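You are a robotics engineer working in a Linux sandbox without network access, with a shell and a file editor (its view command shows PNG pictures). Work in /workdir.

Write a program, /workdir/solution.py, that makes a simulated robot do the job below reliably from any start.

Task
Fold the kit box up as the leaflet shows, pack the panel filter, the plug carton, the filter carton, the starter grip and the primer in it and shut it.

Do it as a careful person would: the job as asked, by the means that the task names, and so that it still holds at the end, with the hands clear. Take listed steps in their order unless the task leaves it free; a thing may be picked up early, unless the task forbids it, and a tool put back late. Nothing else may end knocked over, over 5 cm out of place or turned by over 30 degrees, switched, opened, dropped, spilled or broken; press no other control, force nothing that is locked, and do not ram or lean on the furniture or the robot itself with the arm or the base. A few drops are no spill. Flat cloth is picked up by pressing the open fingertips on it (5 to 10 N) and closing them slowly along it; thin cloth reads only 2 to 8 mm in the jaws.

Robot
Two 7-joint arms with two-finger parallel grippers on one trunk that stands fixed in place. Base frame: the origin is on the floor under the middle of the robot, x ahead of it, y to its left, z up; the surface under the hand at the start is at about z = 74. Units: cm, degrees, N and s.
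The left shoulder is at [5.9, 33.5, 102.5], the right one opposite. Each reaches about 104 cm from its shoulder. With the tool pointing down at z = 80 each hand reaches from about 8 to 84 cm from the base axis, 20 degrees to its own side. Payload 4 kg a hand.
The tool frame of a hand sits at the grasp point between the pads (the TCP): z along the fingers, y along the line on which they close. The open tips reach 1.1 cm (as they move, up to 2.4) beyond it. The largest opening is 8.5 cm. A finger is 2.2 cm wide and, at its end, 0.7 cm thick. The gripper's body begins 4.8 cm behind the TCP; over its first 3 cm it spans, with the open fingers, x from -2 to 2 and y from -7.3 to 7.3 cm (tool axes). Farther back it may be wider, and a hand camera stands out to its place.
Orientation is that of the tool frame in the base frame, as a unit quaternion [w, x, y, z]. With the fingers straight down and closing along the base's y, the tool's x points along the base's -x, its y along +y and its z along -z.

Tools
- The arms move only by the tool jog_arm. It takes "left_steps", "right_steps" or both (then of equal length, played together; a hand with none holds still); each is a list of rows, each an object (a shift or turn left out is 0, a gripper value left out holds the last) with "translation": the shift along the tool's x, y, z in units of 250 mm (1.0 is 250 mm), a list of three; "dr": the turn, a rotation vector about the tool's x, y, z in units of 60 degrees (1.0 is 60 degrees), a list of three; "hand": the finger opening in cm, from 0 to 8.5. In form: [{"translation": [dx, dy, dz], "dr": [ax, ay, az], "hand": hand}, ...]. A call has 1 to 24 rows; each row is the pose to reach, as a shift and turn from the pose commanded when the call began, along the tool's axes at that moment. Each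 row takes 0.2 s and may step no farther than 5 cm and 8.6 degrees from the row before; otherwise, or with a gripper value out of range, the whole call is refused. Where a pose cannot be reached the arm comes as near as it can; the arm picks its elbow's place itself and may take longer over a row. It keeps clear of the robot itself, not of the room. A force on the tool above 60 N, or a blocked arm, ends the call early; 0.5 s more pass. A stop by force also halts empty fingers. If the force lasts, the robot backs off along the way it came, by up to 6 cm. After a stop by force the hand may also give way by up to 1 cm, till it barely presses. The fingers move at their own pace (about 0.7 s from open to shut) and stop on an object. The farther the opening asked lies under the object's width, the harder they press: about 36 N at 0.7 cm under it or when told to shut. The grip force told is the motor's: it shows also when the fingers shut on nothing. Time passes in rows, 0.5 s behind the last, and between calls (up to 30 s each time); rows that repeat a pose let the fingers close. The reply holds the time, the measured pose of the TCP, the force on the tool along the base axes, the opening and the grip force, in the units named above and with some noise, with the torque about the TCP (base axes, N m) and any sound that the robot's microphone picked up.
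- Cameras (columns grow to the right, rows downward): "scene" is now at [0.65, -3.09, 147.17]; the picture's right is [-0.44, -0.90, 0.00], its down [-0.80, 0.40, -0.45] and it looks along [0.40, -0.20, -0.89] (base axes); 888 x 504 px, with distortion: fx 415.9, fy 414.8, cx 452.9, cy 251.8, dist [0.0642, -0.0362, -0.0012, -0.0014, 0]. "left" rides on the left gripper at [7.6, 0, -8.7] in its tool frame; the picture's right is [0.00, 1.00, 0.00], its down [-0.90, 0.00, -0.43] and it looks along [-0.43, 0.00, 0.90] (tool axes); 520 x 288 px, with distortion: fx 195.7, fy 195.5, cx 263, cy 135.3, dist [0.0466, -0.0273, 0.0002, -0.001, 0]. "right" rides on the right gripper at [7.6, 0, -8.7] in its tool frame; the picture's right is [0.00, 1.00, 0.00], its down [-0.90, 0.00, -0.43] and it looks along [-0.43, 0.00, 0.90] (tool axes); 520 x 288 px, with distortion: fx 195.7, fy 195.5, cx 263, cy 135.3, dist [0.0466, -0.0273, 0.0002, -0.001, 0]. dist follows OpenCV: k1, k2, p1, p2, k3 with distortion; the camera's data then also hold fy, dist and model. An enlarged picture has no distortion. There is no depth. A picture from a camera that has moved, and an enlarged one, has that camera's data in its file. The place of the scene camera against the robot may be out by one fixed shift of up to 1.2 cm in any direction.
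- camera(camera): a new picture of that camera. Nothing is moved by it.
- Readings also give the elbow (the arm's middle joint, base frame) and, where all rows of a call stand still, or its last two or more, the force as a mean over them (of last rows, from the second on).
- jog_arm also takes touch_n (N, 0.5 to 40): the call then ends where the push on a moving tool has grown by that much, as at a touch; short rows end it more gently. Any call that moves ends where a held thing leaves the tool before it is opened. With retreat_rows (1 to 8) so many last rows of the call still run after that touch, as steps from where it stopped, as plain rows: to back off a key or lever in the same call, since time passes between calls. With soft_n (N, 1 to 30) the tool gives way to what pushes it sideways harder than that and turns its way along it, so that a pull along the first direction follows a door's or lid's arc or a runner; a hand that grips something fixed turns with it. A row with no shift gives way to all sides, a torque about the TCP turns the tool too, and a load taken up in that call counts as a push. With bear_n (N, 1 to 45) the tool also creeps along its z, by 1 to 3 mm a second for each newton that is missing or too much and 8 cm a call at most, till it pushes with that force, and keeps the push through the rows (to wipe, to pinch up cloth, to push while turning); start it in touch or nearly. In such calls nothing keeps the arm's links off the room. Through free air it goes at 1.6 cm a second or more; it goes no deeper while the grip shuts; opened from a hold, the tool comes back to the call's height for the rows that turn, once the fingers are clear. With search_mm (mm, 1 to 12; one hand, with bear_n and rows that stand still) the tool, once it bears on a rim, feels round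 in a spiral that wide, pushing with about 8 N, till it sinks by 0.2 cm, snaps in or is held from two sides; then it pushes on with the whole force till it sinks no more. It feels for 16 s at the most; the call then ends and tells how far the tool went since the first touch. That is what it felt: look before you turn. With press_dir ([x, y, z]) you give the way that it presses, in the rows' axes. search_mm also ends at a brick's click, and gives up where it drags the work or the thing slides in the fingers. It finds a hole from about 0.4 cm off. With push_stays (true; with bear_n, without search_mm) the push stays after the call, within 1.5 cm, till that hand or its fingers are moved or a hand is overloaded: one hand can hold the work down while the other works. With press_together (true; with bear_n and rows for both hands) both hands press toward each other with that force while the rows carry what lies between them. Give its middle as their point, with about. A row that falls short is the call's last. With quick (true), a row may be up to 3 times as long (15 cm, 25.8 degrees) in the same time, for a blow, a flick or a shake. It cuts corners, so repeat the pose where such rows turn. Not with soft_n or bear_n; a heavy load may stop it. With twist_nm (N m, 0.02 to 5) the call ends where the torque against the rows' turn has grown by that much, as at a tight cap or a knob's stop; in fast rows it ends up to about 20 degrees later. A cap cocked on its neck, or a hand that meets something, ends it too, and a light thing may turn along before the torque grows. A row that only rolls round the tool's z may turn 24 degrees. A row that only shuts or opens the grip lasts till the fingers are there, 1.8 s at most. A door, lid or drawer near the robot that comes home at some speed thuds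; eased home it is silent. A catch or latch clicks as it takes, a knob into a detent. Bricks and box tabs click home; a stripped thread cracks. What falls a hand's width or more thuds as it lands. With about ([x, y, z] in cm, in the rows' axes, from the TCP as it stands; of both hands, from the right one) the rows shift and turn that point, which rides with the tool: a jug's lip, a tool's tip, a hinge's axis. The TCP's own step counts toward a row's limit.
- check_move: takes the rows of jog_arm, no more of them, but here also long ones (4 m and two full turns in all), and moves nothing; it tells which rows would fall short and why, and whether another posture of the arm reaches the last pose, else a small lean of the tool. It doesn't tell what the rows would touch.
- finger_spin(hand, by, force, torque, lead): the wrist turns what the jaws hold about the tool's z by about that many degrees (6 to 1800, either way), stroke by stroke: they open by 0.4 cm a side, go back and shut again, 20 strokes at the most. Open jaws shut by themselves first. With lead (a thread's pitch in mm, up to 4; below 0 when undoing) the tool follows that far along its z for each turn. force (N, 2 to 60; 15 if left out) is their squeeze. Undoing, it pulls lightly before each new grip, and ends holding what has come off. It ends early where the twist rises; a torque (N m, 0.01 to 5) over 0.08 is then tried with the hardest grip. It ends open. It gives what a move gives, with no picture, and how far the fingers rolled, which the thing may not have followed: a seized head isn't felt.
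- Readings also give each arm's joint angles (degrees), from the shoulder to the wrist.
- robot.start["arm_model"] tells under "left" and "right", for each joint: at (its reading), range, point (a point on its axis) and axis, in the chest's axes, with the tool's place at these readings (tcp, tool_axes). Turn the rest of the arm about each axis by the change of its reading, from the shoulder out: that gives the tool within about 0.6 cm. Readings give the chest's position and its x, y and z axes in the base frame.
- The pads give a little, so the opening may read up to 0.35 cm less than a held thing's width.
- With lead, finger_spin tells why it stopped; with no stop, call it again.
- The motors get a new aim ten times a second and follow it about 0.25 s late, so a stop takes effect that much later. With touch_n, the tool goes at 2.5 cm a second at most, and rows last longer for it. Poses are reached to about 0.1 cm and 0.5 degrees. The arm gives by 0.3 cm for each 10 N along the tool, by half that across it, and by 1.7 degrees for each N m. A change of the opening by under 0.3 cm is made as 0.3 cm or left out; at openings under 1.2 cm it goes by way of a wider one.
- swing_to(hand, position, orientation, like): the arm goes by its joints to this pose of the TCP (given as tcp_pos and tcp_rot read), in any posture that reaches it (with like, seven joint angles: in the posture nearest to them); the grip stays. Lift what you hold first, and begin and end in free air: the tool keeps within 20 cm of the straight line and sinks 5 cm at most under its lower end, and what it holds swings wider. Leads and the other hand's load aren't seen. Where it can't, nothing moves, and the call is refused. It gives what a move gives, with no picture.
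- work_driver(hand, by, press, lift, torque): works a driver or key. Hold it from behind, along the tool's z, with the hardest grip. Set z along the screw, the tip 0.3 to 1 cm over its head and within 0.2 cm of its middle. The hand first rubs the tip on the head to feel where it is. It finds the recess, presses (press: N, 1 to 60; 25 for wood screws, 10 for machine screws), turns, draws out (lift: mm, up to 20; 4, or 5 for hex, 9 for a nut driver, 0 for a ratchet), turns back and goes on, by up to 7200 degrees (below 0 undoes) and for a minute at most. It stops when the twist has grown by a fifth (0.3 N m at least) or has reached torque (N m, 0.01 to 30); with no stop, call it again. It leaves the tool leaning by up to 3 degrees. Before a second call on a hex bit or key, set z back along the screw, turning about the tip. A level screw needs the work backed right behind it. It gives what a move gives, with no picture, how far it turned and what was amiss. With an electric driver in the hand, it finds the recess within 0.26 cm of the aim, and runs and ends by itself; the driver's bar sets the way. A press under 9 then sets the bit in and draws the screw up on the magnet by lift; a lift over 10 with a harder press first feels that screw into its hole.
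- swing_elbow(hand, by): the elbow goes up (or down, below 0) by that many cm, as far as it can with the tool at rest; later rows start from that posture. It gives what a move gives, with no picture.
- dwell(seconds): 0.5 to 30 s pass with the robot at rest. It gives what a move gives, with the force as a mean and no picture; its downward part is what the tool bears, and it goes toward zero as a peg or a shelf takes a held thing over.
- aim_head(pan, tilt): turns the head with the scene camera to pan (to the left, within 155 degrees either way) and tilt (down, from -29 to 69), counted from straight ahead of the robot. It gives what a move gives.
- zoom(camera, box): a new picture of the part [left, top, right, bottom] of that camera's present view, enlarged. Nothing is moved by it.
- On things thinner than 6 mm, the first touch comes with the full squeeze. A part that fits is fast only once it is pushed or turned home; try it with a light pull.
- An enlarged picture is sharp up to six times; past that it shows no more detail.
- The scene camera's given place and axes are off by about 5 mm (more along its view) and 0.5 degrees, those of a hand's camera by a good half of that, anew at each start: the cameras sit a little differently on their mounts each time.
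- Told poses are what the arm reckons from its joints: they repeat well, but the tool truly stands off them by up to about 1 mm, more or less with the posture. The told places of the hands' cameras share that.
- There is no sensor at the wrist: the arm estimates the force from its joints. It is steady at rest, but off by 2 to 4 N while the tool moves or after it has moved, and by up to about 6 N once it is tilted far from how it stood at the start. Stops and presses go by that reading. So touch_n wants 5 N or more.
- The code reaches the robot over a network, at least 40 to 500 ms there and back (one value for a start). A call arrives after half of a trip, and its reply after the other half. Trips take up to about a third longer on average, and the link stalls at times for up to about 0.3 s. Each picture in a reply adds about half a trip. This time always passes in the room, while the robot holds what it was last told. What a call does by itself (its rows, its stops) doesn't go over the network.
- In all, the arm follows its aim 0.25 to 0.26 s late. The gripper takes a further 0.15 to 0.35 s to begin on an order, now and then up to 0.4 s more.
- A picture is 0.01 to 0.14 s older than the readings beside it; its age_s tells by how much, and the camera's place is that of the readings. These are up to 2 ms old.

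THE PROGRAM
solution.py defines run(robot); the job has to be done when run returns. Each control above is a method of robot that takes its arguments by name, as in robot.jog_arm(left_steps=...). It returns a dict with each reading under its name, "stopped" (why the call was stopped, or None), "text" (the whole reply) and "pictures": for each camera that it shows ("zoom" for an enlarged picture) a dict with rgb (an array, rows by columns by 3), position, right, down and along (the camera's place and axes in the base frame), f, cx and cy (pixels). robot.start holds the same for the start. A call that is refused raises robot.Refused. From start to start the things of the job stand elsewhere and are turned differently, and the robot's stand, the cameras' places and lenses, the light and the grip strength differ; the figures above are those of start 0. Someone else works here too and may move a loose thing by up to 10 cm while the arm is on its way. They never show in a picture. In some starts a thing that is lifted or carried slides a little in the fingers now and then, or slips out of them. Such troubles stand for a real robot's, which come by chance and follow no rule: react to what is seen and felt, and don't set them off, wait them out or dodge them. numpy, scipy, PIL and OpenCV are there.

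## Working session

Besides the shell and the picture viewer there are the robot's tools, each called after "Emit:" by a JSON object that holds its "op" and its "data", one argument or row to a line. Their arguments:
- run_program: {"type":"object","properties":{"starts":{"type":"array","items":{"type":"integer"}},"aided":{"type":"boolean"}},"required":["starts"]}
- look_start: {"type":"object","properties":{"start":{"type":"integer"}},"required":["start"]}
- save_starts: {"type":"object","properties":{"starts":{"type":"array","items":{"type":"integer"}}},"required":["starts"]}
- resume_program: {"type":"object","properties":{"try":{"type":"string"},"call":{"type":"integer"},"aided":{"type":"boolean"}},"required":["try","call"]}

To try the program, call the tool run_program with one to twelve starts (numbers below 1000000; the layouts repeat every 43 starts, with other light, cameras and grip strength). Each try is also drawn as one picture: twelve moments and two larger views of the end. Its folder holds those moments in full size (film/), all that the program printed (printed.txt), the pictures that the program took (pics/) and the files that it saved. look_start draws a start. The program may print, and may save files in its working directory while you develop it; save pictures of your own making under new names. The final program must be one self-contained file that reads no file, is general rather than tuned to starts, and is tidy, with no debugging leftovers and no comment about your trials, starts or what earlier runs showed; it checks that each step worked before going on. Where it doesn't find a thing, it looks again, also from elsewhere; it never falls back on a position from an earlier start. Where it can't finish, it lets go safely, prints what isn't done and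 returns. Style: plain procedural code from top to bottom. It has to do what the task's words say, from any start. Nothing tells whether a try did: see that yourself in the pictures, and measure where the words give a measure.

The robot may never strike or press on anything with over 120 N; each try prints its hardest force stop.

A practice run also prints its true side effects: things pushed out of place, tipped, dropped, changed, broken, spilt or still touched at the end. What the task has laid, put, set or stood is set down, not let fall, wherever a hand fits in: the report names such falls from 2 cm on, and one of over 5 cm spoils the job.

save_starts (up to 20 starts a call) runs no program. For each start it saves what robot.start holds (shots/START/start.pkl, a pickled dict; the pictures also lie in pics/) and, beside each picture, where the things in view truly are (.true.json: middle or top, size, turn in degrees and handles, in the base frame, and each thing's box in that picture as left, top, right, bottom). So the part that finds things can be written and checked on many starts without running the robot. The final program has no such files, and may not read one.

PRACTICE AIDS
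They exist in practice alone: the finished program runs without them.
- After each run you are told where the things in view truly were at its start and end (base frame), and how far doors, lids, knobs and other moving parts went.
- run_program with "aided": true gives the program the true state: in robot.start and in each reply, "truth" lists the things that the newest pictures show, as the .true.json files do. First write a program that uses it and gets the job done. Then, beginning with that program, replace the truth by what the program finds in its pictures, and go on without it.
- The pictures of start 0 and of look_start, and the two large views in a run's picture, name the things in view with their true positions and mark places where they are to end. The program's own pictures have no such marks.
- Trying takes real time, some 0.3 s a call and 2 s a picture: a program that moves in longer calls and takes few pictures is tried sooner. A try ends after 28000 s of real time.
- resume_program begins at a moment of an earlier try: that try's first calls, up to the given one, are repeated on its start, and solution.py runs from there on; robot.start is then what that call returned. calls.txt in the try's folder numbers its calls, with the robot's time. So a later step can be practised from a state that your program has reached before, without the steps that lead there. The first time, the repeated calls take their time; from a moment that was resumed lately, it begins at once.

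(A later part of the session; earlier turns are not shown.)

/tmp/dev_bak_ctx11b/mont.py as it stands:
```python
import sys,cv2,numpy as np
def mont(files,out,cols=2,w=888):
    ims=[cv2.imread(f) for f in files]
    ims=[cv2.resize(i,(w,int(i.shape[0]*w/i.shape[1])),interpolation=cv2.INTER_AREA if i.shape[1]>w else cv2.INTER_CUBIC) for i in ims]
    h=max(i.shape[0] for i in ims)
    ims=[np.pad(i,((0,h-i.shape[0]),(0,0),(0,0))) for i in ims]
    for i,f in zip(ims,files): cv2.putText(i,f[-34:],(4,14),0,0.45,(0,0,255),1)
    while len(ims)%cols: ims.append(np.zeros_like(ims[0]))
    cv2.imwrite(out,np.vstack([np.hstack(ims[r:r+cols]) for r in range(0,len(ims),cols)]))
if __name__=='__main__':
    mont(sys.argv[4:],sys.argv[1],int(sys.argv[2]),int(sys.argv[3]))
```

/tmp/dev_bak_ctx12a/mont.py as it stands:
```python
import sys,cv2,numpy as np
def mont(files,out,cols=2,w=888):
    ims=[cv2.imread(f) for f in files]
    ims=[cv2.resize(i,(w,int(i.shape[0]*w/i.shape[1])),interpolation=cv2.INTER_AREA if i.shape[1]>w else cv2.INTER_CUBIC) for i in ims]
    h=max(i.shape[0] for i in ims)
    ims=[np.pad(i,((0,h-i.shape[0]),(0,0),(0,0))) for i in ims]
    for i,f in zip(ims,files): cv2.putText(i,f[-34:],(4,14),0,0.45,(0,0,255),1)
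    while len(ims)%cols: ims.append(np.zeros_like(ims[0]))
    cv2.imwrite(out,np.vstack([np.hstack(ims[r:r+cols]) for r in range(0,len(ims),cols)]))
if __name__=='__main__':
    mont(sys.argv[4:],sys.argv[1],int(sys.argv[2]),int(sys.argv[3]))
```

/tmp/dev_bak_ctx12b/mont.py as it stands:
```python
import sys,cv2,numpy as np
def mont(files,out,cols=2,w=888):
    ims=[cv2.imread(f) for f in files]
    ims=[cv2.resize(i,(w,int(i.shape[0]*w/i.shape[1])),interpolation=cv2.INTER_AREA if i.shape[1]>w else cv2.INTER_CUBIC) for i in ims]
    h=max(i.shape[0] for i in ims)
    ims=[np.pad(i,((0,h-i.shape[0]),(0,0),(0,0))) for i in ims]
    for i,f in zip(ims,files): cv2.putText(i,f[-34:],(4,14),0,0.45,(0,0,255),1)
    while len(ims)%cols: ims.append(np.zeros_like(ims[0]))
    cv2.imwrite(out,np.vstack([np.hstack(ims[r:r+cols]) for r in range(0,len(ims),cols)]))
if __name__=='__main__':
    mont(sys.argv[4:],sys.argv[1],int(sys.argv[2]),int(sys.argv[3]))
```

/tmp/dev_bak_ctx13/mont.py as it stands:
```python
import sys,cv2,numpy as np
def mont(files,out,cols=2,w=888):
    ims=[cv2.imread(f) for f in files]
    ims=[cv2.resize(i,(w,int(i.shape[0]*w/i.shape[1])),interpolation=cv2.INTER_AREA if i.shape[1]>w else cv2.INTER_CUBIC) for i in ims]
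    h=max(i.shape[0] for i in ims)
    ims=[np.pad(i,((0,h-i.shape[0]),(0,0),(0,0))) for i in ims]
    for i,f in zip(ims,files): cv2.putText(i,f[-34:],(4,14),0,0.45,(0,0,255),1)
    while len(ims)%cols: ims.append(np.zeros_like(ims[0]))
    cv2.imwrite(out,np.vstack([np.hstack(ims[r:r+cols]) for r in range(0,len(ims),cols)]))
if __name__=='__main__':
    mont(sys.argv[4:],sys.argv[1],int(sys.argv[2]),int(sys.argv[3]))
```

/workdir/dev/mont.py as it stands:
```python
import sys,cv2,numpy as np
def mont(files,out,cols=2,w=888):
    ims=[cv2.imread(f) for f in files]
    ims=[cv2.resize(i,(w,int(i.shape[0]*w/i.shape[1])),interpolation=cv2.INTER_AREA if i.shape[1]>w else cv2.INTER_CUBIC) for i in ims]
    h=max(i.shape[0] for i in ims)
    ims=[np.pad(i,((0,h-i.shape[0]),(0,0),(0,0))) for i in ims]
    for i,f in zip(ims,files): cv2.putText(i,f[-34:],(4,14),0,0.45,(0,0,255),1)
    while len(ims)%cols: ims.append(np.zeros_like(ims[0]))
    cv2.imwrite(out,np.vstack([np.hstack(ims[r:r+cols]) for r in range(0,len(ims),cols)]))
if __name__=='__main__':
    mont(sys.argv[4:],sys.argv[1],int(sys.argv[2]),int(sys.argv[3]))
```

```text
truly, at the start (base frame, cm): kit box middle [53.1, 10.1, 74.1], turned -109.0 degrees; panel filter middle [38.3, -9.4, 75.0], turned -29.0 degrees; kit box inside top [53.3, 10.0, 74.3], turned -109.0 degrees; plug carton middle [72.1, 25.9, 75.1], turned -93.0 degrees; filter carton middle [54.0, -25.7, 75.1], turned -153.0 degrees; starter grip middle [48.9, -11.8, 74.9], turned -92.0 degrees; primer middle [57.8, 31.8, 75.1], turned -180.0 degrees; kit box right back ear middle [58.3, -4.4, 74.1], turned to 0.0 degrees (shut 90.0, open 0.0); kit box right side middle [49.3, -1.4, 74.1], turned to 0.0 degrees (shut 90.0, open 0.0); kit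 box right lid wing middle [67.6, -6.5, 74.1], turned to 0.0 degrees (shut 90.0, open 0.0); kit box left front ear middle [47.8, 24.7, 74.1], turned to -0.0 degrees (shut 90.0, open 0.0); kit box left side middle [57.0, 21.6, 74.1], turned to 0.0 degrees (shut 90.0, open 0.0); kit box right front ear middle [40.0, 1.7, 74.1], turned to -0.0 degrees (shut 90.0, open 0.0); kit box back wall middle [62.3, 7.0, 74.1], turned to -0.0 degrees (shut 90.0, open 0.0); kit box left back ear middle [66.1, 18.5, 74.1], turned to 0.0 degrees (shut 90.0, open 0.0); kit box lid middle [70.9, 4.1, 74.1], turned to 0.0 degrees (shut 90.0, open 0.0)
truly, at the end (base frame, cm): kit box middle [44.4, 9.9, 74.1], turned -102.0 degrees; kit box inside top [44.6, 9.9, 74.3], turned -102.0 degrees; kit box right side middle [42.4, 0.5, 76.6], turned to 89.5 degrees (shut 90.0, open 0.0); kit box right lid wing middle [42.9, 0.8, 77.0], turned to 89.1 degrees (shut 90.0, open 0.0); kit box left side middle [46.4, 19.4, 76.6], turned to 89.5 degrees (shut 90.0, open 0.0); kit box left lid wing middle [46.7, 18.8, 77.0], turned to 89.3 degrees (shut 90.0, open 0.0); kit box right front ear middle [36.3, 4.7, 76.6], turned to 89.6 degrees (shut 90.0, open 0.0); kit box right back ear middle [49.7, 1.7, 76.6], turned to 89.7 degrees (shut 90.0, open 0.0); kit box left back ear middle [52.5, 15.3, 76.6], turned to 89.7 degrees (shut 90.0, open 0.0); kit box wall top middle [37.7, 11.3, 79.1], turned to 75.9 degrees (shut 90.0, open 0.0); kit box lid middle [45.1, 9.8, 78.9], turned to 93.8 degrees (shut 90.0, open 0.0); kit box inner wall middle [38.1, 11.3, 76.8], turned to 103.1 degrees (shut 90.0, open 0.0); kit box lid flap middle [38.5, 11.2, 76.7], turned to 85.9 degrees (shut 90.0, open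 0.0); kit box front wall middle [37.4, 11.4, 76.6], turned to 89.6 degrees (shut 90.0, open 0.0); kit box back wall middle [51.5, 8.4, 76.6], turned to 87.5 degrees (shut 90.0, open 0.0)
truly, parts that move: kit box right back ear turns from 90 (shut) to 0 (open) degrees: 0 at the start, -31.2 to 156.7 on the way, 89.7 at the end; kit box right side turns from 90 (shut) to 0 (open) degrees: 0 at the start, 0 to 148.2 on the way, 89.5 at the end; kit box right lid wing turns from 90 (shut) to 0 (open) degrees: 0 at the start, 0 to 170.2 on the way, 89.1 at the end; kit box left front ear turns from 90 (shut) to 0 (open) degrees: -0 at the start, -31.4 to 155.7 on the way, 89.6 at the end; kit box left side turns from 90 (shut) to 0 (open) degrees: 0 at the start, 0 to 148.2 on the way, 89.5 at the end; kit box right front ear turns from 90 (shut) to 0 (open) degrees: -0 at the start, -31.2 to 157.4 on the way, 89.6 at the end; kit box back wall turns from 90 (shut) to 0 (open) degrees: -0 at the start, -0 to 90.5 on the way, 87.5 at the end; kit box left back ear turns from 90 (shut) to 0 (open) degrees: 0 at the start, -31.3 to 154.8 on the way, 89.7 at the end
The kit box is folded, packed and shut.

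start 11199: the program ran to its end; ended at 805 s after 409 calls; force stops 0; side effects: none; picture: runs/100_start11199/film.png
truly, at the start (base frame, cm): kit box middle [56.7, 12.8, 74.1], turned -88.0 degrees; panel filter middle [32.9, 31.7, 75.0], turned 42.0 degrees; kit box inside top [56.8, 12.8, 74.3], turned -88.0 degrees; plug carton middle [31.1, 9.1, 75.1], turned 122.0 degrees; filter carton middle [32.8, -25.8, 75.1], turned 113.0 degrees; starter grip middle [56.0, -10.6, 74.9], turned 66.0 degrees; primer middle [61.6, 37.0, 75.1], turned -90.0 degrees; kit box right side middle [57.0, 0.7, 74.1], turned to 0.0 degrees (shut 90.0, open 0.0); kit box right front ear middle [47.3, 0.4, 74.1], turned to -0.0 degrees (shut 90.0, open 0.0); kit box left side middle [56.3, 24.9, 74.1], turned to 0.0 degrees (shut 90.0, open 0.0); kit box right back ear middle [66.6, 1.0, 74.1], turned to 0.0 degrees (shut 90.0, open 0.0); kit box left front ear middle [46.6, 24.6, 74.1], turned to -0.0 degrees (shut 90.0, open 0.0); kit box left back ear middle [65.9, 25.2, 74.1], turned to 0.0 degrees (shut 90.0, open 0.0); leaflet middle [74.0, -31.0, 87.3], turned -96.0 degrees; kit box front wall middle [47.0, 12.5, 74.1], turned to -0.0 degrees (shut 90.0, open 0.0); kit box wall top middle [44.2, 12.5, 74.1], turned to -0.0 degrees (shut 90.0, open 0.0)
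truly, at the end (base frame, cm): kit box middle [45.1, 13.9, 74.1], turned -83.0 degrees; panel filter middle [43.2, 18.6, 75.3], turned 7.0 degrees; kit box inside top [45.3, 13.9, 74.3], turned -83.0 degrees; plug carton middle [49.3, 10.8, 75.4], turned 97.0 degrees; filter carton middle [44.4, 7.9, 75.4], turned 7.0 degrees; starter grip middle [43.9, 12.8, 75.2], turned 7.0 degrees; primer middle [48.5, 19.4, 75.4], turned -82.0 degrees; kit box left side middle [43.9, 23.5, 76.6], turned to 89.6 degrees (shut 90.0, open 0.0); kit box left lid wing middle [44.4, 23.1, 77.0], turned to 89.6 degrees (shut 90.0, open 0.0); kit box right side middle [46.4, 4.3, 76.6], turned to 89.6 degrees (shut 90.0, open 0.0); kit box right lid wing middle [46.8, 4.8, 77.0], turned to 89.1 degrees (shut 90.0, open 0.0); kit box right front ear middle [39.2, 6.3, 76.6], turned to 89.6 degrees (shut 90.0, open 0.0); kit box left front ear middle [37.5, 19.7, 76.6], turned to 89.6 degrees (shut 90.0, open 0.0); kit box left back ear middle [51.0, 21.6, 76.6], turned to 89.8 degrees (shut 90.0, open 0.0); kit box right back ear middle [52.8, 7.9, 76.6], turned to 89.8 degrees (shut 90.0, open 0.0); kit box wall top middle [38.3, 13.0, 79.1], turned to 76.2 degrees (shut 90.0, open 0.0)
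truly, parts that move: kit box right side turns from 90 (shut) to 0 (open) degrees: 0 at the start, 0 to 148.1 on the way, 89.6 at the end; kit box right front ear turns from 90 (shut) to 0 (open) degrees: -0 at the start, -31 to 156.9 on the way, 89.6 at the end; kit box left side turns from 90 (shut) to 0 (open) degrees: 0 at the start, 0 to 148.4 on the way, 89.6 at the end; kit box right back ear turns from 90 (shut) to 0 (open) degrees: 0 at the start, -31 to 157.5 on the way, 89.8 at the end; kit box left front ear turns from 90 (shut) to 0 (open) degrees: -0 at the start, -31.9 to 157.9 on the way, 89.6 at the end; kit box left back ear turns from 90 (shut) to 0 (open) degrees: 0 at the start, -31.8 to 155.8 on the way, 89.8 at the end; kit box front wall turns from 90 (shut) to 0 (open) degrees: -0 at the start, -0.1 to 91.7 on the way, 89.6 at the end; kit box wall top turns from 90 (shut) to 0 (open) degrees: -0 at the start, -0 to 79.8 on the way, 76.2 at the end
The kit box is folded, packed and shut.

start 12066: the program ran to its end; ended at 787 s after 413 calls; force stops 0; side effects: none; picture: runs/100_start12066/film.png
truly, at the start (base frame, cm): kit box middle [46.1, 8.0, 74.1], turned -79.0 degrees; panel filter middle [23.6, 17.0, 75.0], turned 179.0 degrees; kit box inside top [46.3, 8.0, 74.3], turned -79.0 degrees; plug carton middle [32.6, 32.5, 75.1], turned -22.0 degrees; filter carton middle [36.2, -27.2, 75.1], turned -118.0 degrees; starter grip middle [29.3, -9.9, 74.9], turned -97.0 degrees; primer middle [36.7, 25.1, 75.1], turned 166.0 degrees; kit box left back ear middle [53.1, 21.7, 74.1], turned to 0.0 degrees (shut 90.0, open 0.0); kit box left side middle [43.7, 19.8, 74.1], turned to 0.0 degrees (shut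 90.0, open 0.0); kit box left lid wing middle [62.6, 22.5, 74.1], turned to 0.0 degrees (shut 90.0, open 0.0); kit box left front ear middle [34.2, 17.9, 74.1], turned to -0.0 degrees (shut 90.0, open 0.0); kit box back wall middle [55.6, 9.9, 74.1], turned to -0.0 degrees (shut 90.0, open 0.0); kit box lid middle [64.5, 11.7, 74.1], turned to 0.0 degrees (shut 90.0, open 0.0); kit box right side middle [48.5, -3.9, 74.1], turned to 0.0 degrees (shut 90.0, open 0.0); kit box right front ear middle [39.0, -5.8, 74.1], turned to -0.0 degrees (shut 90.0, open 0.0); kit box right back ear middle [57.9, -2.0, 74.1], turned to 0.0 degrees (shut 90.0, open 0.0)
truly, at the end (base frame, cm): kit box middle [45.2, 10.1, 74.1], turned -78.0 degrees; panel filter middle [42.7, 14.8, 75.3], turned -168.0 degrees; kit box inside top [45.4, 10.2, 74.3], turned -78.0 degrees; plug carton middle [49.6, 7.2, 75.4], turned -78.0 degrees; filter carton middle [45.0, 4.1, 75.4], turned -168.0 degrees; starter grip middle [43.8, 9.1, 75.2], turned -169.0 degrees; primer middle [48.1, 15.9, 75.4], turned 178.0 degrees; kit box left side middle [43.2, 19.6, 76.6], turned to 89.5 degrees (shut 90.0, open 0.0); kit box left lid wing middle [43.7, 19.2, 77.0], turned to 89.4 degrees (shut 90.0, open 0.0); kit box right side middle [47.3, 0.7, 76.6], turned to 89.5 degrees (shut 90.0, open 0.0); kit box right lid wing middle [47.6, 1.2, 77.0], turned to 88.5 degrees (shut 90.0, open 0.0); kit box left front ear middle [37.1, 15.3, 76.6], turned to 89.6 degrees (shut 90.0, open 0.0); kit box right front ear middle [40.0, 2.1, 76.6], turned to 89.6 degrees (shut 90.0, open 0.0); kit box left back ear middle [50.4, 18.3, 76.6], turned to 89.8 degrees (shut 90.0, open 0.0); kit box right back ear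 middle [53.4, 4.8, 76.6], turned to 89.8 degrees (shut 90.0, open 0.0); kit box wall top middle [38.5, 8.7, 79.1], turned to 76.2 degrees (shut 90.0, open 0.0)
truly, parts that move: kit box left back ear turns from 90 (shut) to 0 (open) degrees: 0 at the start, -37.8 to 155.5 on the way, 89.8 at the end; kit box left side turns from 90 (shut) to 0 (open) degrees: 0 at the start, 0 to 150 on the way, 89.5 at the end; kit box left lid wing turns from 90 (shut) to 0 (open) degrees: 0 at the start, 0 to 172 on the way, 89.4 at the end; kit box left front ear turns from 90 (shut) to 0 (open) degrees: -0 at the start, -37.9 to 157.2 on the way, 89.6 at the end; kit box back wall turns from 90 (shut) to 0 (open) degrees: -0 at the start, -0 to 90.5 on the way, 86.9 at the end; kit box lid turns from 90 (shut) to 0 (open) degrees: 0 at the start, -0.4 to 94.1 on the way, 94.1 at the end; kit box right side turns from 90 (shut) to 0 (open) degrees: 0 at the start, 0 to 148.2 on the way, 89.5 at the end; kit box right front ear turns from 90 (shut) to 0 (open) degrees: -0 at the start, -31.3 to 156.6 on the way, 89.6 at the end
The kit box is folded, packed and shut.

start 12929: the program ran to its end; ended at 908 s after 431 calls; force stops 0; side effects: none; picture: runs/100_start12929/film.png
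truly, at the start (base frame, cm): kit box middle [42.3, 1.4, 74.1], turned -101.0 degrees; panel filter middle [58.8, 31.7, 75.0], turned 178.0 degrees; kit box inside top [42.5, 1.4, 74.3], turned -101.0 degrees; plug carton middle [29.4, 26.5, 75.1], turned 151.0 degrees; filter carton middle [43.2, -19.4, 75.1], turned -72.0 degrees; starter grip middle [35.9, -27.2, 74.9], turned -168.0 degrees; primer middle [62.8, 18.3, 75.1], turned 40.0 degrees; kit box right back ear middle [49.4, -12.3, 74.1], turned to 0.0 degrees (shut 90.0, open 0.0); kit box right lid wing middle [58.9, -13.0, 74.1], turned to 0.0 degrees (shut 90.0, open 0.0); kit box right side middle [40.0, -10.5, 74.1], turned to 0.0 degrees (shut 90.0, open 0.0); leaflet middle [64.2, -40.8, 87.3], turned -90.0 degrees; kit box back wall middle [51.8, -0.4, 74.1], turned to -0.0 degrees (shut 90.0, open 0.0); kit box lid middle [60.7, -2.1, 74.1], turned to -0.0 degrees (shut 90.0, open 0.0); kit box right front ear middle [30.4, -8.6, 74.1], turned to -0.0 degrees (shut 90.0, open 0.0); kit box left side middle [44.6, 13.3, 74.1], turned to 0.0 degrees (shut 90.0, open 0.0); kit box left back ear middle [54.0, 11.5, 74.1], turned to 0.0 degrees (shut 90.0, open 0.0)
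truly, at the end (base frame, cm): kit box middle [44.3, 9.7, 74.1], turned -82.0 degrees; panel filter middle [42.4, 14.4, 75.3], turned -172.0 degrees; kit box inside top [44.5, 9.7, 74.3], turned -82.0 degrees; plug carton middle [48.6, 6.5, 75.4], turned 98.0 degrees; filter carton middle [43.8, 3.8, 75.4], turned -172.0 degrees; starter grip middle [43.1, 8.7, 75.2], turned -172.0 degrees; primer middle [47.7, 15.1, 75.4], turned 53.0 degrees; kit box left side middle [43.0, 19.3, 76.6], turned to 89.4 degrees (shut 90.0, open 0.0); kit box left lid wing middle [43.5, 18.9, 77.0], turned to 89.8 degrees (shut 90.0, open 0.0); kit box right side middle [45.6, 0.1, 76.6], turned to 89.4 degrees (shut 90.0, open 0.0); kit box right lid wing middle [46.0, 0.6, 77.0], turned to 89.2 degrees (shut 90.0, open 0.0); kit box right front ear middle [38.5, 2.1, 76.6], turned to 89.6 degrees (shut 90.0, open 0.0); kit box left front ear middle [36.6, 15.4, 76.6], turned to 89.6 degrees (shut 90.0, open 0.0); kit box left back ear middle [50.1, 17.5, 76.6], turned to 89.7 degrees (shut 90.0, open 0.0); kit box right back ear middle [52.0, 3.8, 76.6], turned to 89.7 degrees (shut 90.0, open 0.0); kit box wall top middle [37.5, 8.7, 79.1], turned to 76.7 degrees (shut 90.0, open 0.0)
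truly, parts that move: kit box right back ear turns from 90 (shut) to 0 (open) degrees: 0 at the start, -34.2 to 155.8 on the way, 89.7 at the end; kit box right lid wing turns from 90 (shut) to 0 (open) degrees: 0 at the start, 0 to 170.2 on the way, 89.2 at the end; kit box right side turns from 90 (shut) to 0 (open) degrees: 0 at the start, 0 to 149 on the way, 89.4 at the end; kit box back wall turns from 90 (shut) to 0 (open) degrees: -0 at the start, -0.1 to 90.5 on the way, 86.4 at the end; kit box lid turns from 90 (shut) to 0 (open) degrees: -0 at the start, -0.4 to 93.8 on the way, 93.8 at the end; kit box right front ear turns from 90 (shut) to 0 (open) degrees: -0 at the start, -34.2 to 157.3 on the way, 89.6 at the end; kit box left side turns from 90 (shut) to 0 (open) degrees: 0 at the start, 0 to 148 on the way, 89.4 at the end; kit box left back ear turns from 90 (shut) to 0 (open) degrees: 0 at the start, -30.5 to 155.3 on the way, 89.7 at the end
The kit box is folded, packed and shut.

start 13793: the program ran to its end; ended at 1037 s after 472 calls; force stops 0; side effects: none; picture: runs/100_start13793/film.png
truly, at the start (base frame, cm): kit box middle [53.8, 1.5, 74.1], turned -47.0 degrees; panel filter middle [74.1, 33.2, 75.0], turned 154.0 degrees; kit box inside top [53.9, 1.6, 74.3], turned -47.0 degrees; plug carton middle [42.2, 26.3, 75.1], turned -88.0 degrees; filter carton middle [44.6, -30.2, 75.1], turned -112.0 degrees; starter grip middle [58.9, -23.4, 74.9], turned -14.0 degrees; primer middle [54.4, 36.1, 75.1], turned -92.0 degrees; kit box inner wall middle [42.7, -8.8, 74.1], turned to -0.0 degrees (shut 90.0, open 0.0); kit box wall top middle [44.7, -6.9, 74.1], turned to -0.0 degrees (shut 90.0,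 open 0.0); kit box front wall middle [46.7, -5.1, 74.1], turned to -0.0 degrees (shut 90.0, open 0.0); kit box right front ear middle [54.8, -14.0, 74.1], turned to -0.0 degrees (shut 90.0, open 0.0); kit box left back ear middle [52.6, 16.9, 74.1], turned to 0.0 degrees (shut 90.0, open 0.0); kit box left lid wing middle [60.2, 22.5, 74.1], turned to 0.0 degrees (shut 90.0, open 0.0); kit box left front ear middle [38.4, 3.7, 74.1], turned to -0.0 degrees (shut 90.0, open 0.0); kit box left side middle [45.5, 10.4, 74.1], turned to 0.0 degrees (shut 90.0, open 0.0); kit box right side middle [62.0, -7.4, 74.1], turned to 0.0 degrees (shut 90.0, open 0.0)
truly, at the end (base frame, cm): kit box middle [46.3, 6.0, 74.1], turned -84.0 degrees; panel filter middle [44.5, 10.6, 75.3], turned -174.0 degrees; kit box inside top [46.5, 6.0, 74.3], turned -84.0 degrees; plug carton middle [50.4, 2.8, 75.4], turned -83.0 degrees; filter carton middle [45.5, 0.1, 75.4], turned -174.0 degrees; starter grip middle [44.8, 4.9, 75.2], turned 6.0 degrees; primer middle [49.7, 11.4, 75.4], turned -88.0 degrees; kit box left side middle [45.2, 15.6, 76.6], turned to 89.7 degrees (shut 90.0, open 0.0); kit box left lid wing middle [45.8, 15.2, 76.9], turned to 90.5 degrees (shut 90.0, open 0.0); kit box right side middle [47.4, -3.6, 76.6], turned to 89.7 degrees (shut 90.0, open 0.0); kit box right lid wing middle [47.8, -3.1, 76.9], turned to 89.5 degrees (shut 90.0, open 0.0); kit box left front ear middle [38.8, 11.9, 76.6], turned to 89.6 degrees (shut 90.0, open 0.0); kit box right front ear middle [40.3, -1.5, 76.6], turned to 89.6 degrees (shut 90.0, open 0.0); kit box left back ear middle [52.3, 13.6, 76.6], turned to 89.8 degrees (shut 90.0, open 0.0); kit box right back ear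 middle [53.9, -0.1, 76.6], turned to 89.8 degrees (shut 90.0, open 0.0); kit box wall top middle [39.5, 5.2, 79.1], turned to 75.2 degrees (shut 90.0, open 0.0)
truly, parts that move: kit box inner wall turns from 90 (shut) to 0 (open) degrees: -0 at the start, -0 to 143 on the way, 103.7 at the end; kit box wall top turns from 90 (shut) to 0 (open) degrees: -0 at the start, -0 to 79.9 on the way, 75.2 at the end; kit box front wall turns from 90 (shut) to 0 (open) degrees: -0 at the start, -0 to 91.4 on the way, 89.6 at the end; kit box right front ear turns from 90 (shut) to 0 (open) degrees: -0 at the start, -31.8 to 158.2 on the way, 89.6 at the end; kit box left back ear turns from 90 (shut) to 0 (open) degrees: 0 at the start, -34.9 to 156.8 on the way, 89.8 at the end; kit box left lid wing turns from 90 (shut) to 0 (open) degrees: 0 at the start, 0 to 171.6 on the way, 90.5 at the end; kit box left front ear turns from 90 (shut) to 0 (open) degrees: -0 at the start, -34.9 to 156.8 on the way, 89.6 at the end; kit box left side turns from 90 (shut) to 0 (open) degrees: 0 at the start, 0 to 149.2 on the way, 89.7 at the end
Trouble on the way to pack the plug carton: the plug carton slipped out of the hand.
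Trouble on the way to pack the starter grip: the starter grip slipped out of the hand.
The kit box is folded, packed and shut.

start 14656: the program ran to its end; ended at 1021 s after 441 calls; force stops 0; side effects: none; picture: runs/100_start14656/film.png
truly, at the start (base frame, cm): kit box middle [39.2, 7.4, 74.1], turned -107.0 degrees; panel filter middle [52.8, 27.4, 75.0], turned 150.0 degrees; kit box inside top [39.3, 7.3, 74.3], turned -107.0 degrees; plug carton middle [26.3, 34.1, 75.1], turned 49.0 degrees; filter carton middle [48.3, -17.2, 75.1], turned 58.0 degrees; starter grip middle [40.9, -18.6, 74.9], turned 97.0 degrees; primer middle [61.8, 19.6, 75.1], turned 134.0 degrees; kit box left side middle [42.8, 18.9, 74.1], turned to 0.0 degrees (shut 90.0, open 0.0); kit box right back ear middle [44.7, -7.0, 74.1], turned to 0.0 degrees (shut 90.0, open 0.0); kit box left back ear middle [51.9, 16.1, 74.1], turned to 0.0 degrees (shut 90.0, open 0.0); kit box left front ear middle [33.5, 21.8, 74.1], turned to -0.0 degrees (shut 90.0, open 0.0); kit box right lid wing middle [54.0, -8.9, 74.1], turned to 0.0 degrees (shut 90.0, open 0.0); kit box right side middle [35.6, -4.2, 74.1], turned to 0.0 degrees (shut 90.0, open 0.0); kit box left lid wing middle [60.6, 12.2, 74.1], turned to 0.0 degrees (shut 90.0, open 0.0); kit box back wall middle [48.4, 4.5, 74.1], turned to -0.0 degrees (shut 90.0, open 0.0); kit box lid middle [57.1, 1.8, 74.1], turned to -0.0 degrees (shut 90.0, open 0.0)
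truly, at the end (base frame, cm): kit box middle [44.3, 7.9, 74.1], turned -101.0 degrees; kit box inside top [44.5, 7.9, 74.3], turned -101.0 degrees; kit box right side middle [42.4, -1.5, 76.6], turned to 89.6 degrees (shut 90.0, open 0.0); kit box right lid wing middle [42.9, -1.2, 77.0], turned to 90.5 degrees (shut 90.0, open 0.0); kit box left side middle [46.2, 17.4, 76.6], turned to 89.6 degrees (shut 90.0, open 0.0); kit box left lid wing middle [46.6, 16.8, 77.0], turned to 90.6 degrees (shut 90.0, open 0.0); kit box right front ear middle [36.3, 2.7, 76.6], turned to 89.6 degrees (shut 90.0, open 0.0); kit box right back ear middle [49.6, -0.2, 76.6], turned to 89.8 degrees (shut 90.0, open 0.0); kit box left back ear middle [52.4, 13.4, 76.6], turned to 89.7 degrees (shut 90.0, open 0.0); kit box wall top middle [37.6, 9.3, 79.1], turned to 74.5 degrees (shut 90.0, open 0.0); kit box lid middle [45.0, 7.8, 78.8], turned to 94.3 degrees (shut 90.0, open 0.0); kit box inner wall middle [38.0, 9.2, 76.8], turned to 104.4 degrees (shut 90.0, open 0.0); kit box front wall middle [37.3, 9.4, 76.6], turned to 89.7 degrees (shut 90.0, open 0.0); kit box lid flap middle [38.4, 9.1, 76.6], turned to 85.5 degrees (shut 90.0, open 0.0); kit box back wall middle [51.4, 6.5, 76.6], turned to 87.5 degrees (shut 90.0, open 0.0); leaflet middle [71.1, -38.3, 87.3], turned -99.0 degrees
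truly, parts that move: kit box left side turns from 90 (shut) to 0 (open) degrees: 0 at the start, 0 to 150.5 on the way, 89.6 at the end; kit box right back ear turns from 90 (shut) to 0 (open) degrees: 0 at the start, -43.1 to 156.2 on the way, 89.8 at the end; kit box left back ear turns from 90 (shut) to 0 (open) degrees: 0 at the start, -39.7 to 158.2 on the way, 89.7 at the end; kit box left front ear turns from 90 (shut) to 0 (open) degrees: -0 at the start, -39.7 to 159.5 on the way, 89.6 at the end; kit box right lid wing turns from 90 (shut) to 0 (open) degrees: 0 at the start, 0 to 170.9 on the way, 90.5 at the end; kit box right side turns from 90 (shut) to 0 (open) degrees: 0 at the start, 0 to 151.4 on the way, 89.6 at the end; kit box left lid wing turns from 90 (shut) to 0 (open) degrees: 0 at the start, 0 to 171.4 on the way, 90.6 at the end; kit box back wall turns from 90 (shut) to 0 (open) degrees: -0 at the start, -0.3 to 90.5 on the way, 87.5 at the end
Trouble on the way to pack the plug carton: the plug carton is not in the hand.
The kit box is folded, packed and shut.
```

View /workdir/runs/100_start10337/film.png

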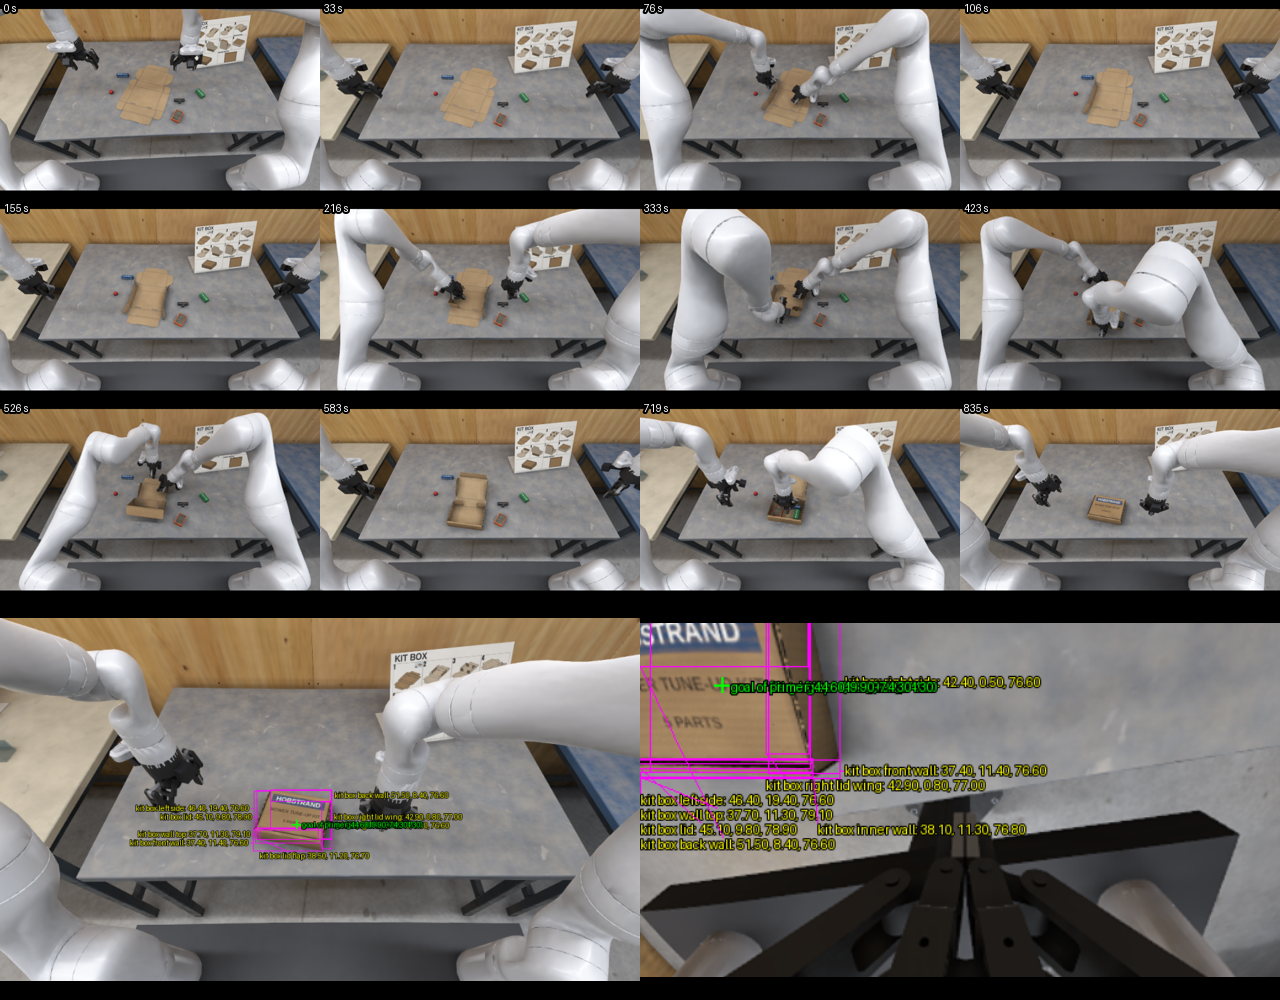

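View /workdir/runs/100_start14656/film.png

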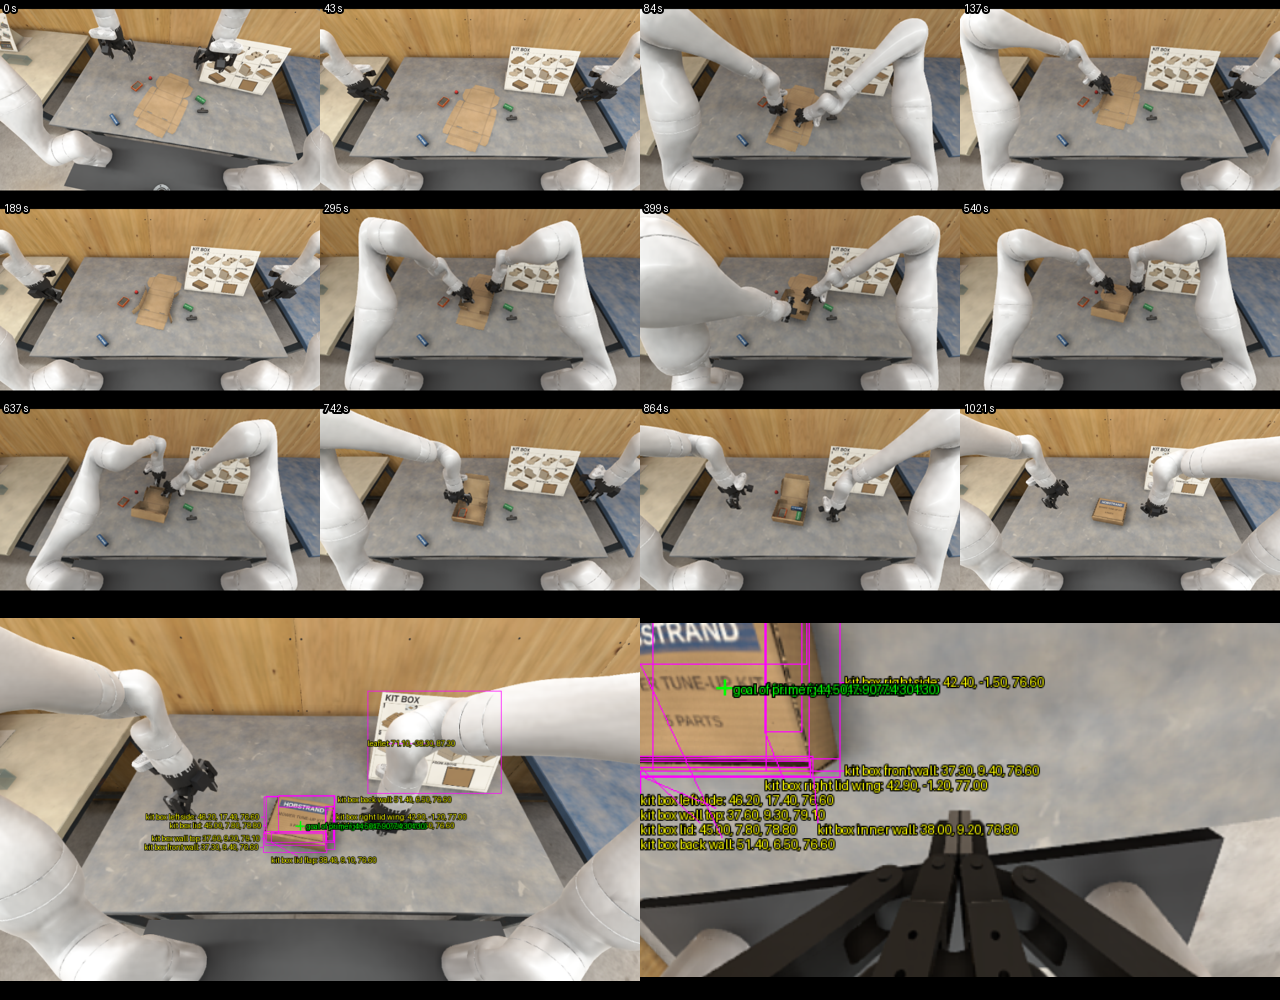

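```bash
cd /workdir && ls runs/100_start10337 runs/100_start10337/film && ls runs/100_start10337/pics | tail -30 && cat tmp/mont.py
```

```text
runs/100_start10337:
calls.txt
film
film.png
pics
printed.txt
solution.py

runs/100_start10337/film:
00_0s.png
01_33s.png
02_76s.png
03_106s.png
04_155s.png
05_216s.png
06_333s.png
07_423s.png
08_526s.png
09_583s.png
10_719s.png
11_835s.png
406_right.json
406_right.png
412_right.json
412_right.png
413_zoom.json
413_zoom.png
420_right.json
420_right.png
422_zoom.json
422_zoom.png
424_left.json
424_left.png
430_left.json
430_left.png
431_zoom.json
431_zoom.png
437_left.json
437_left.png
441_zoom.json
441_zoom.png
444_zoom.json
444_zoom.png
454_zoom.json
454_zoom.png
476_left.json
476_left.png
478_zoom.json
478_zoom.png
479_zoom.json
479_zoom.png
import sys,cv2,numpy as np
d=sys.argv[1]; names=sys.argv[2:]; ims=[]
for n in names:
    im=cv2.imread(f'{d}/{n}' if n.endswith(('png','jpg')) else f'{d}/pics/{n}.png'); s=min(520/im.shape[1],380/im.shape[0]); im=cv2.resize(im,None,fx=s,fy=s,interpolation=cv2.INTER_AREA)
    c=np.zeros((380,520,3),np.uint8); c[:im.shape[0],:im.shape[1]]=im; cv2.putText(c,n,(4,16),0,0.55,(0,255,255),2); ims.append(c)
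while len(ims)%3: ims.append(ims[0]*0)
cv2.imwrite('tmp/m1.png',np.vstack([np.hstack(ims[i:i+3]) for i in range(0,len(ims),3)]))
```

```bash
cd /workdir && python3 - <<'E'
import cv2,glob,numpy as np,os
ims=[]
for s in [5161,6024,6887,7749,8611,9473,10337,11199,12066,12929,13793,14656]:
    d=f'runs/100_start{s}'
    z=sorted(glob.glob(d+'/pics/*_zoom.png'))[-1]
    im=cv2.resize(cv2.imread(z),(400,227),interpolation=cv2.INTER_AREA); cv2.putText(im,f'{s} {os.path.basename(z)}',(4,16),0,0.5,(0,255,255),2); ims.append(im)
cv2.imwrite('tmp/m2.png',np.vstack([np.hstack(ims[i:i+3]) for i in range(0,12,3)]))
ims=[]
for s in [10337,14656,13793,5161]:
    d=f'runs/100_start{s}'
    for z in sorted(glob.glob(d+'/pics/*_zoom.png'))[-5:-2]:
        im=cv2.resize(cv2.imread(z),(440,250),interpolation=cv2.INTER_AREA); cv2.putText(im,f'{s} {os.path.basename(z)}',(4,16),0,0.5,(0,255,255),2); ims.append(im)
cv2.imwrite('tmp/m3.png',np.vstack([np.hstack(ims[i:i+3]) for i in range(0,12,3)]))
E
```

```text
(no output)
```

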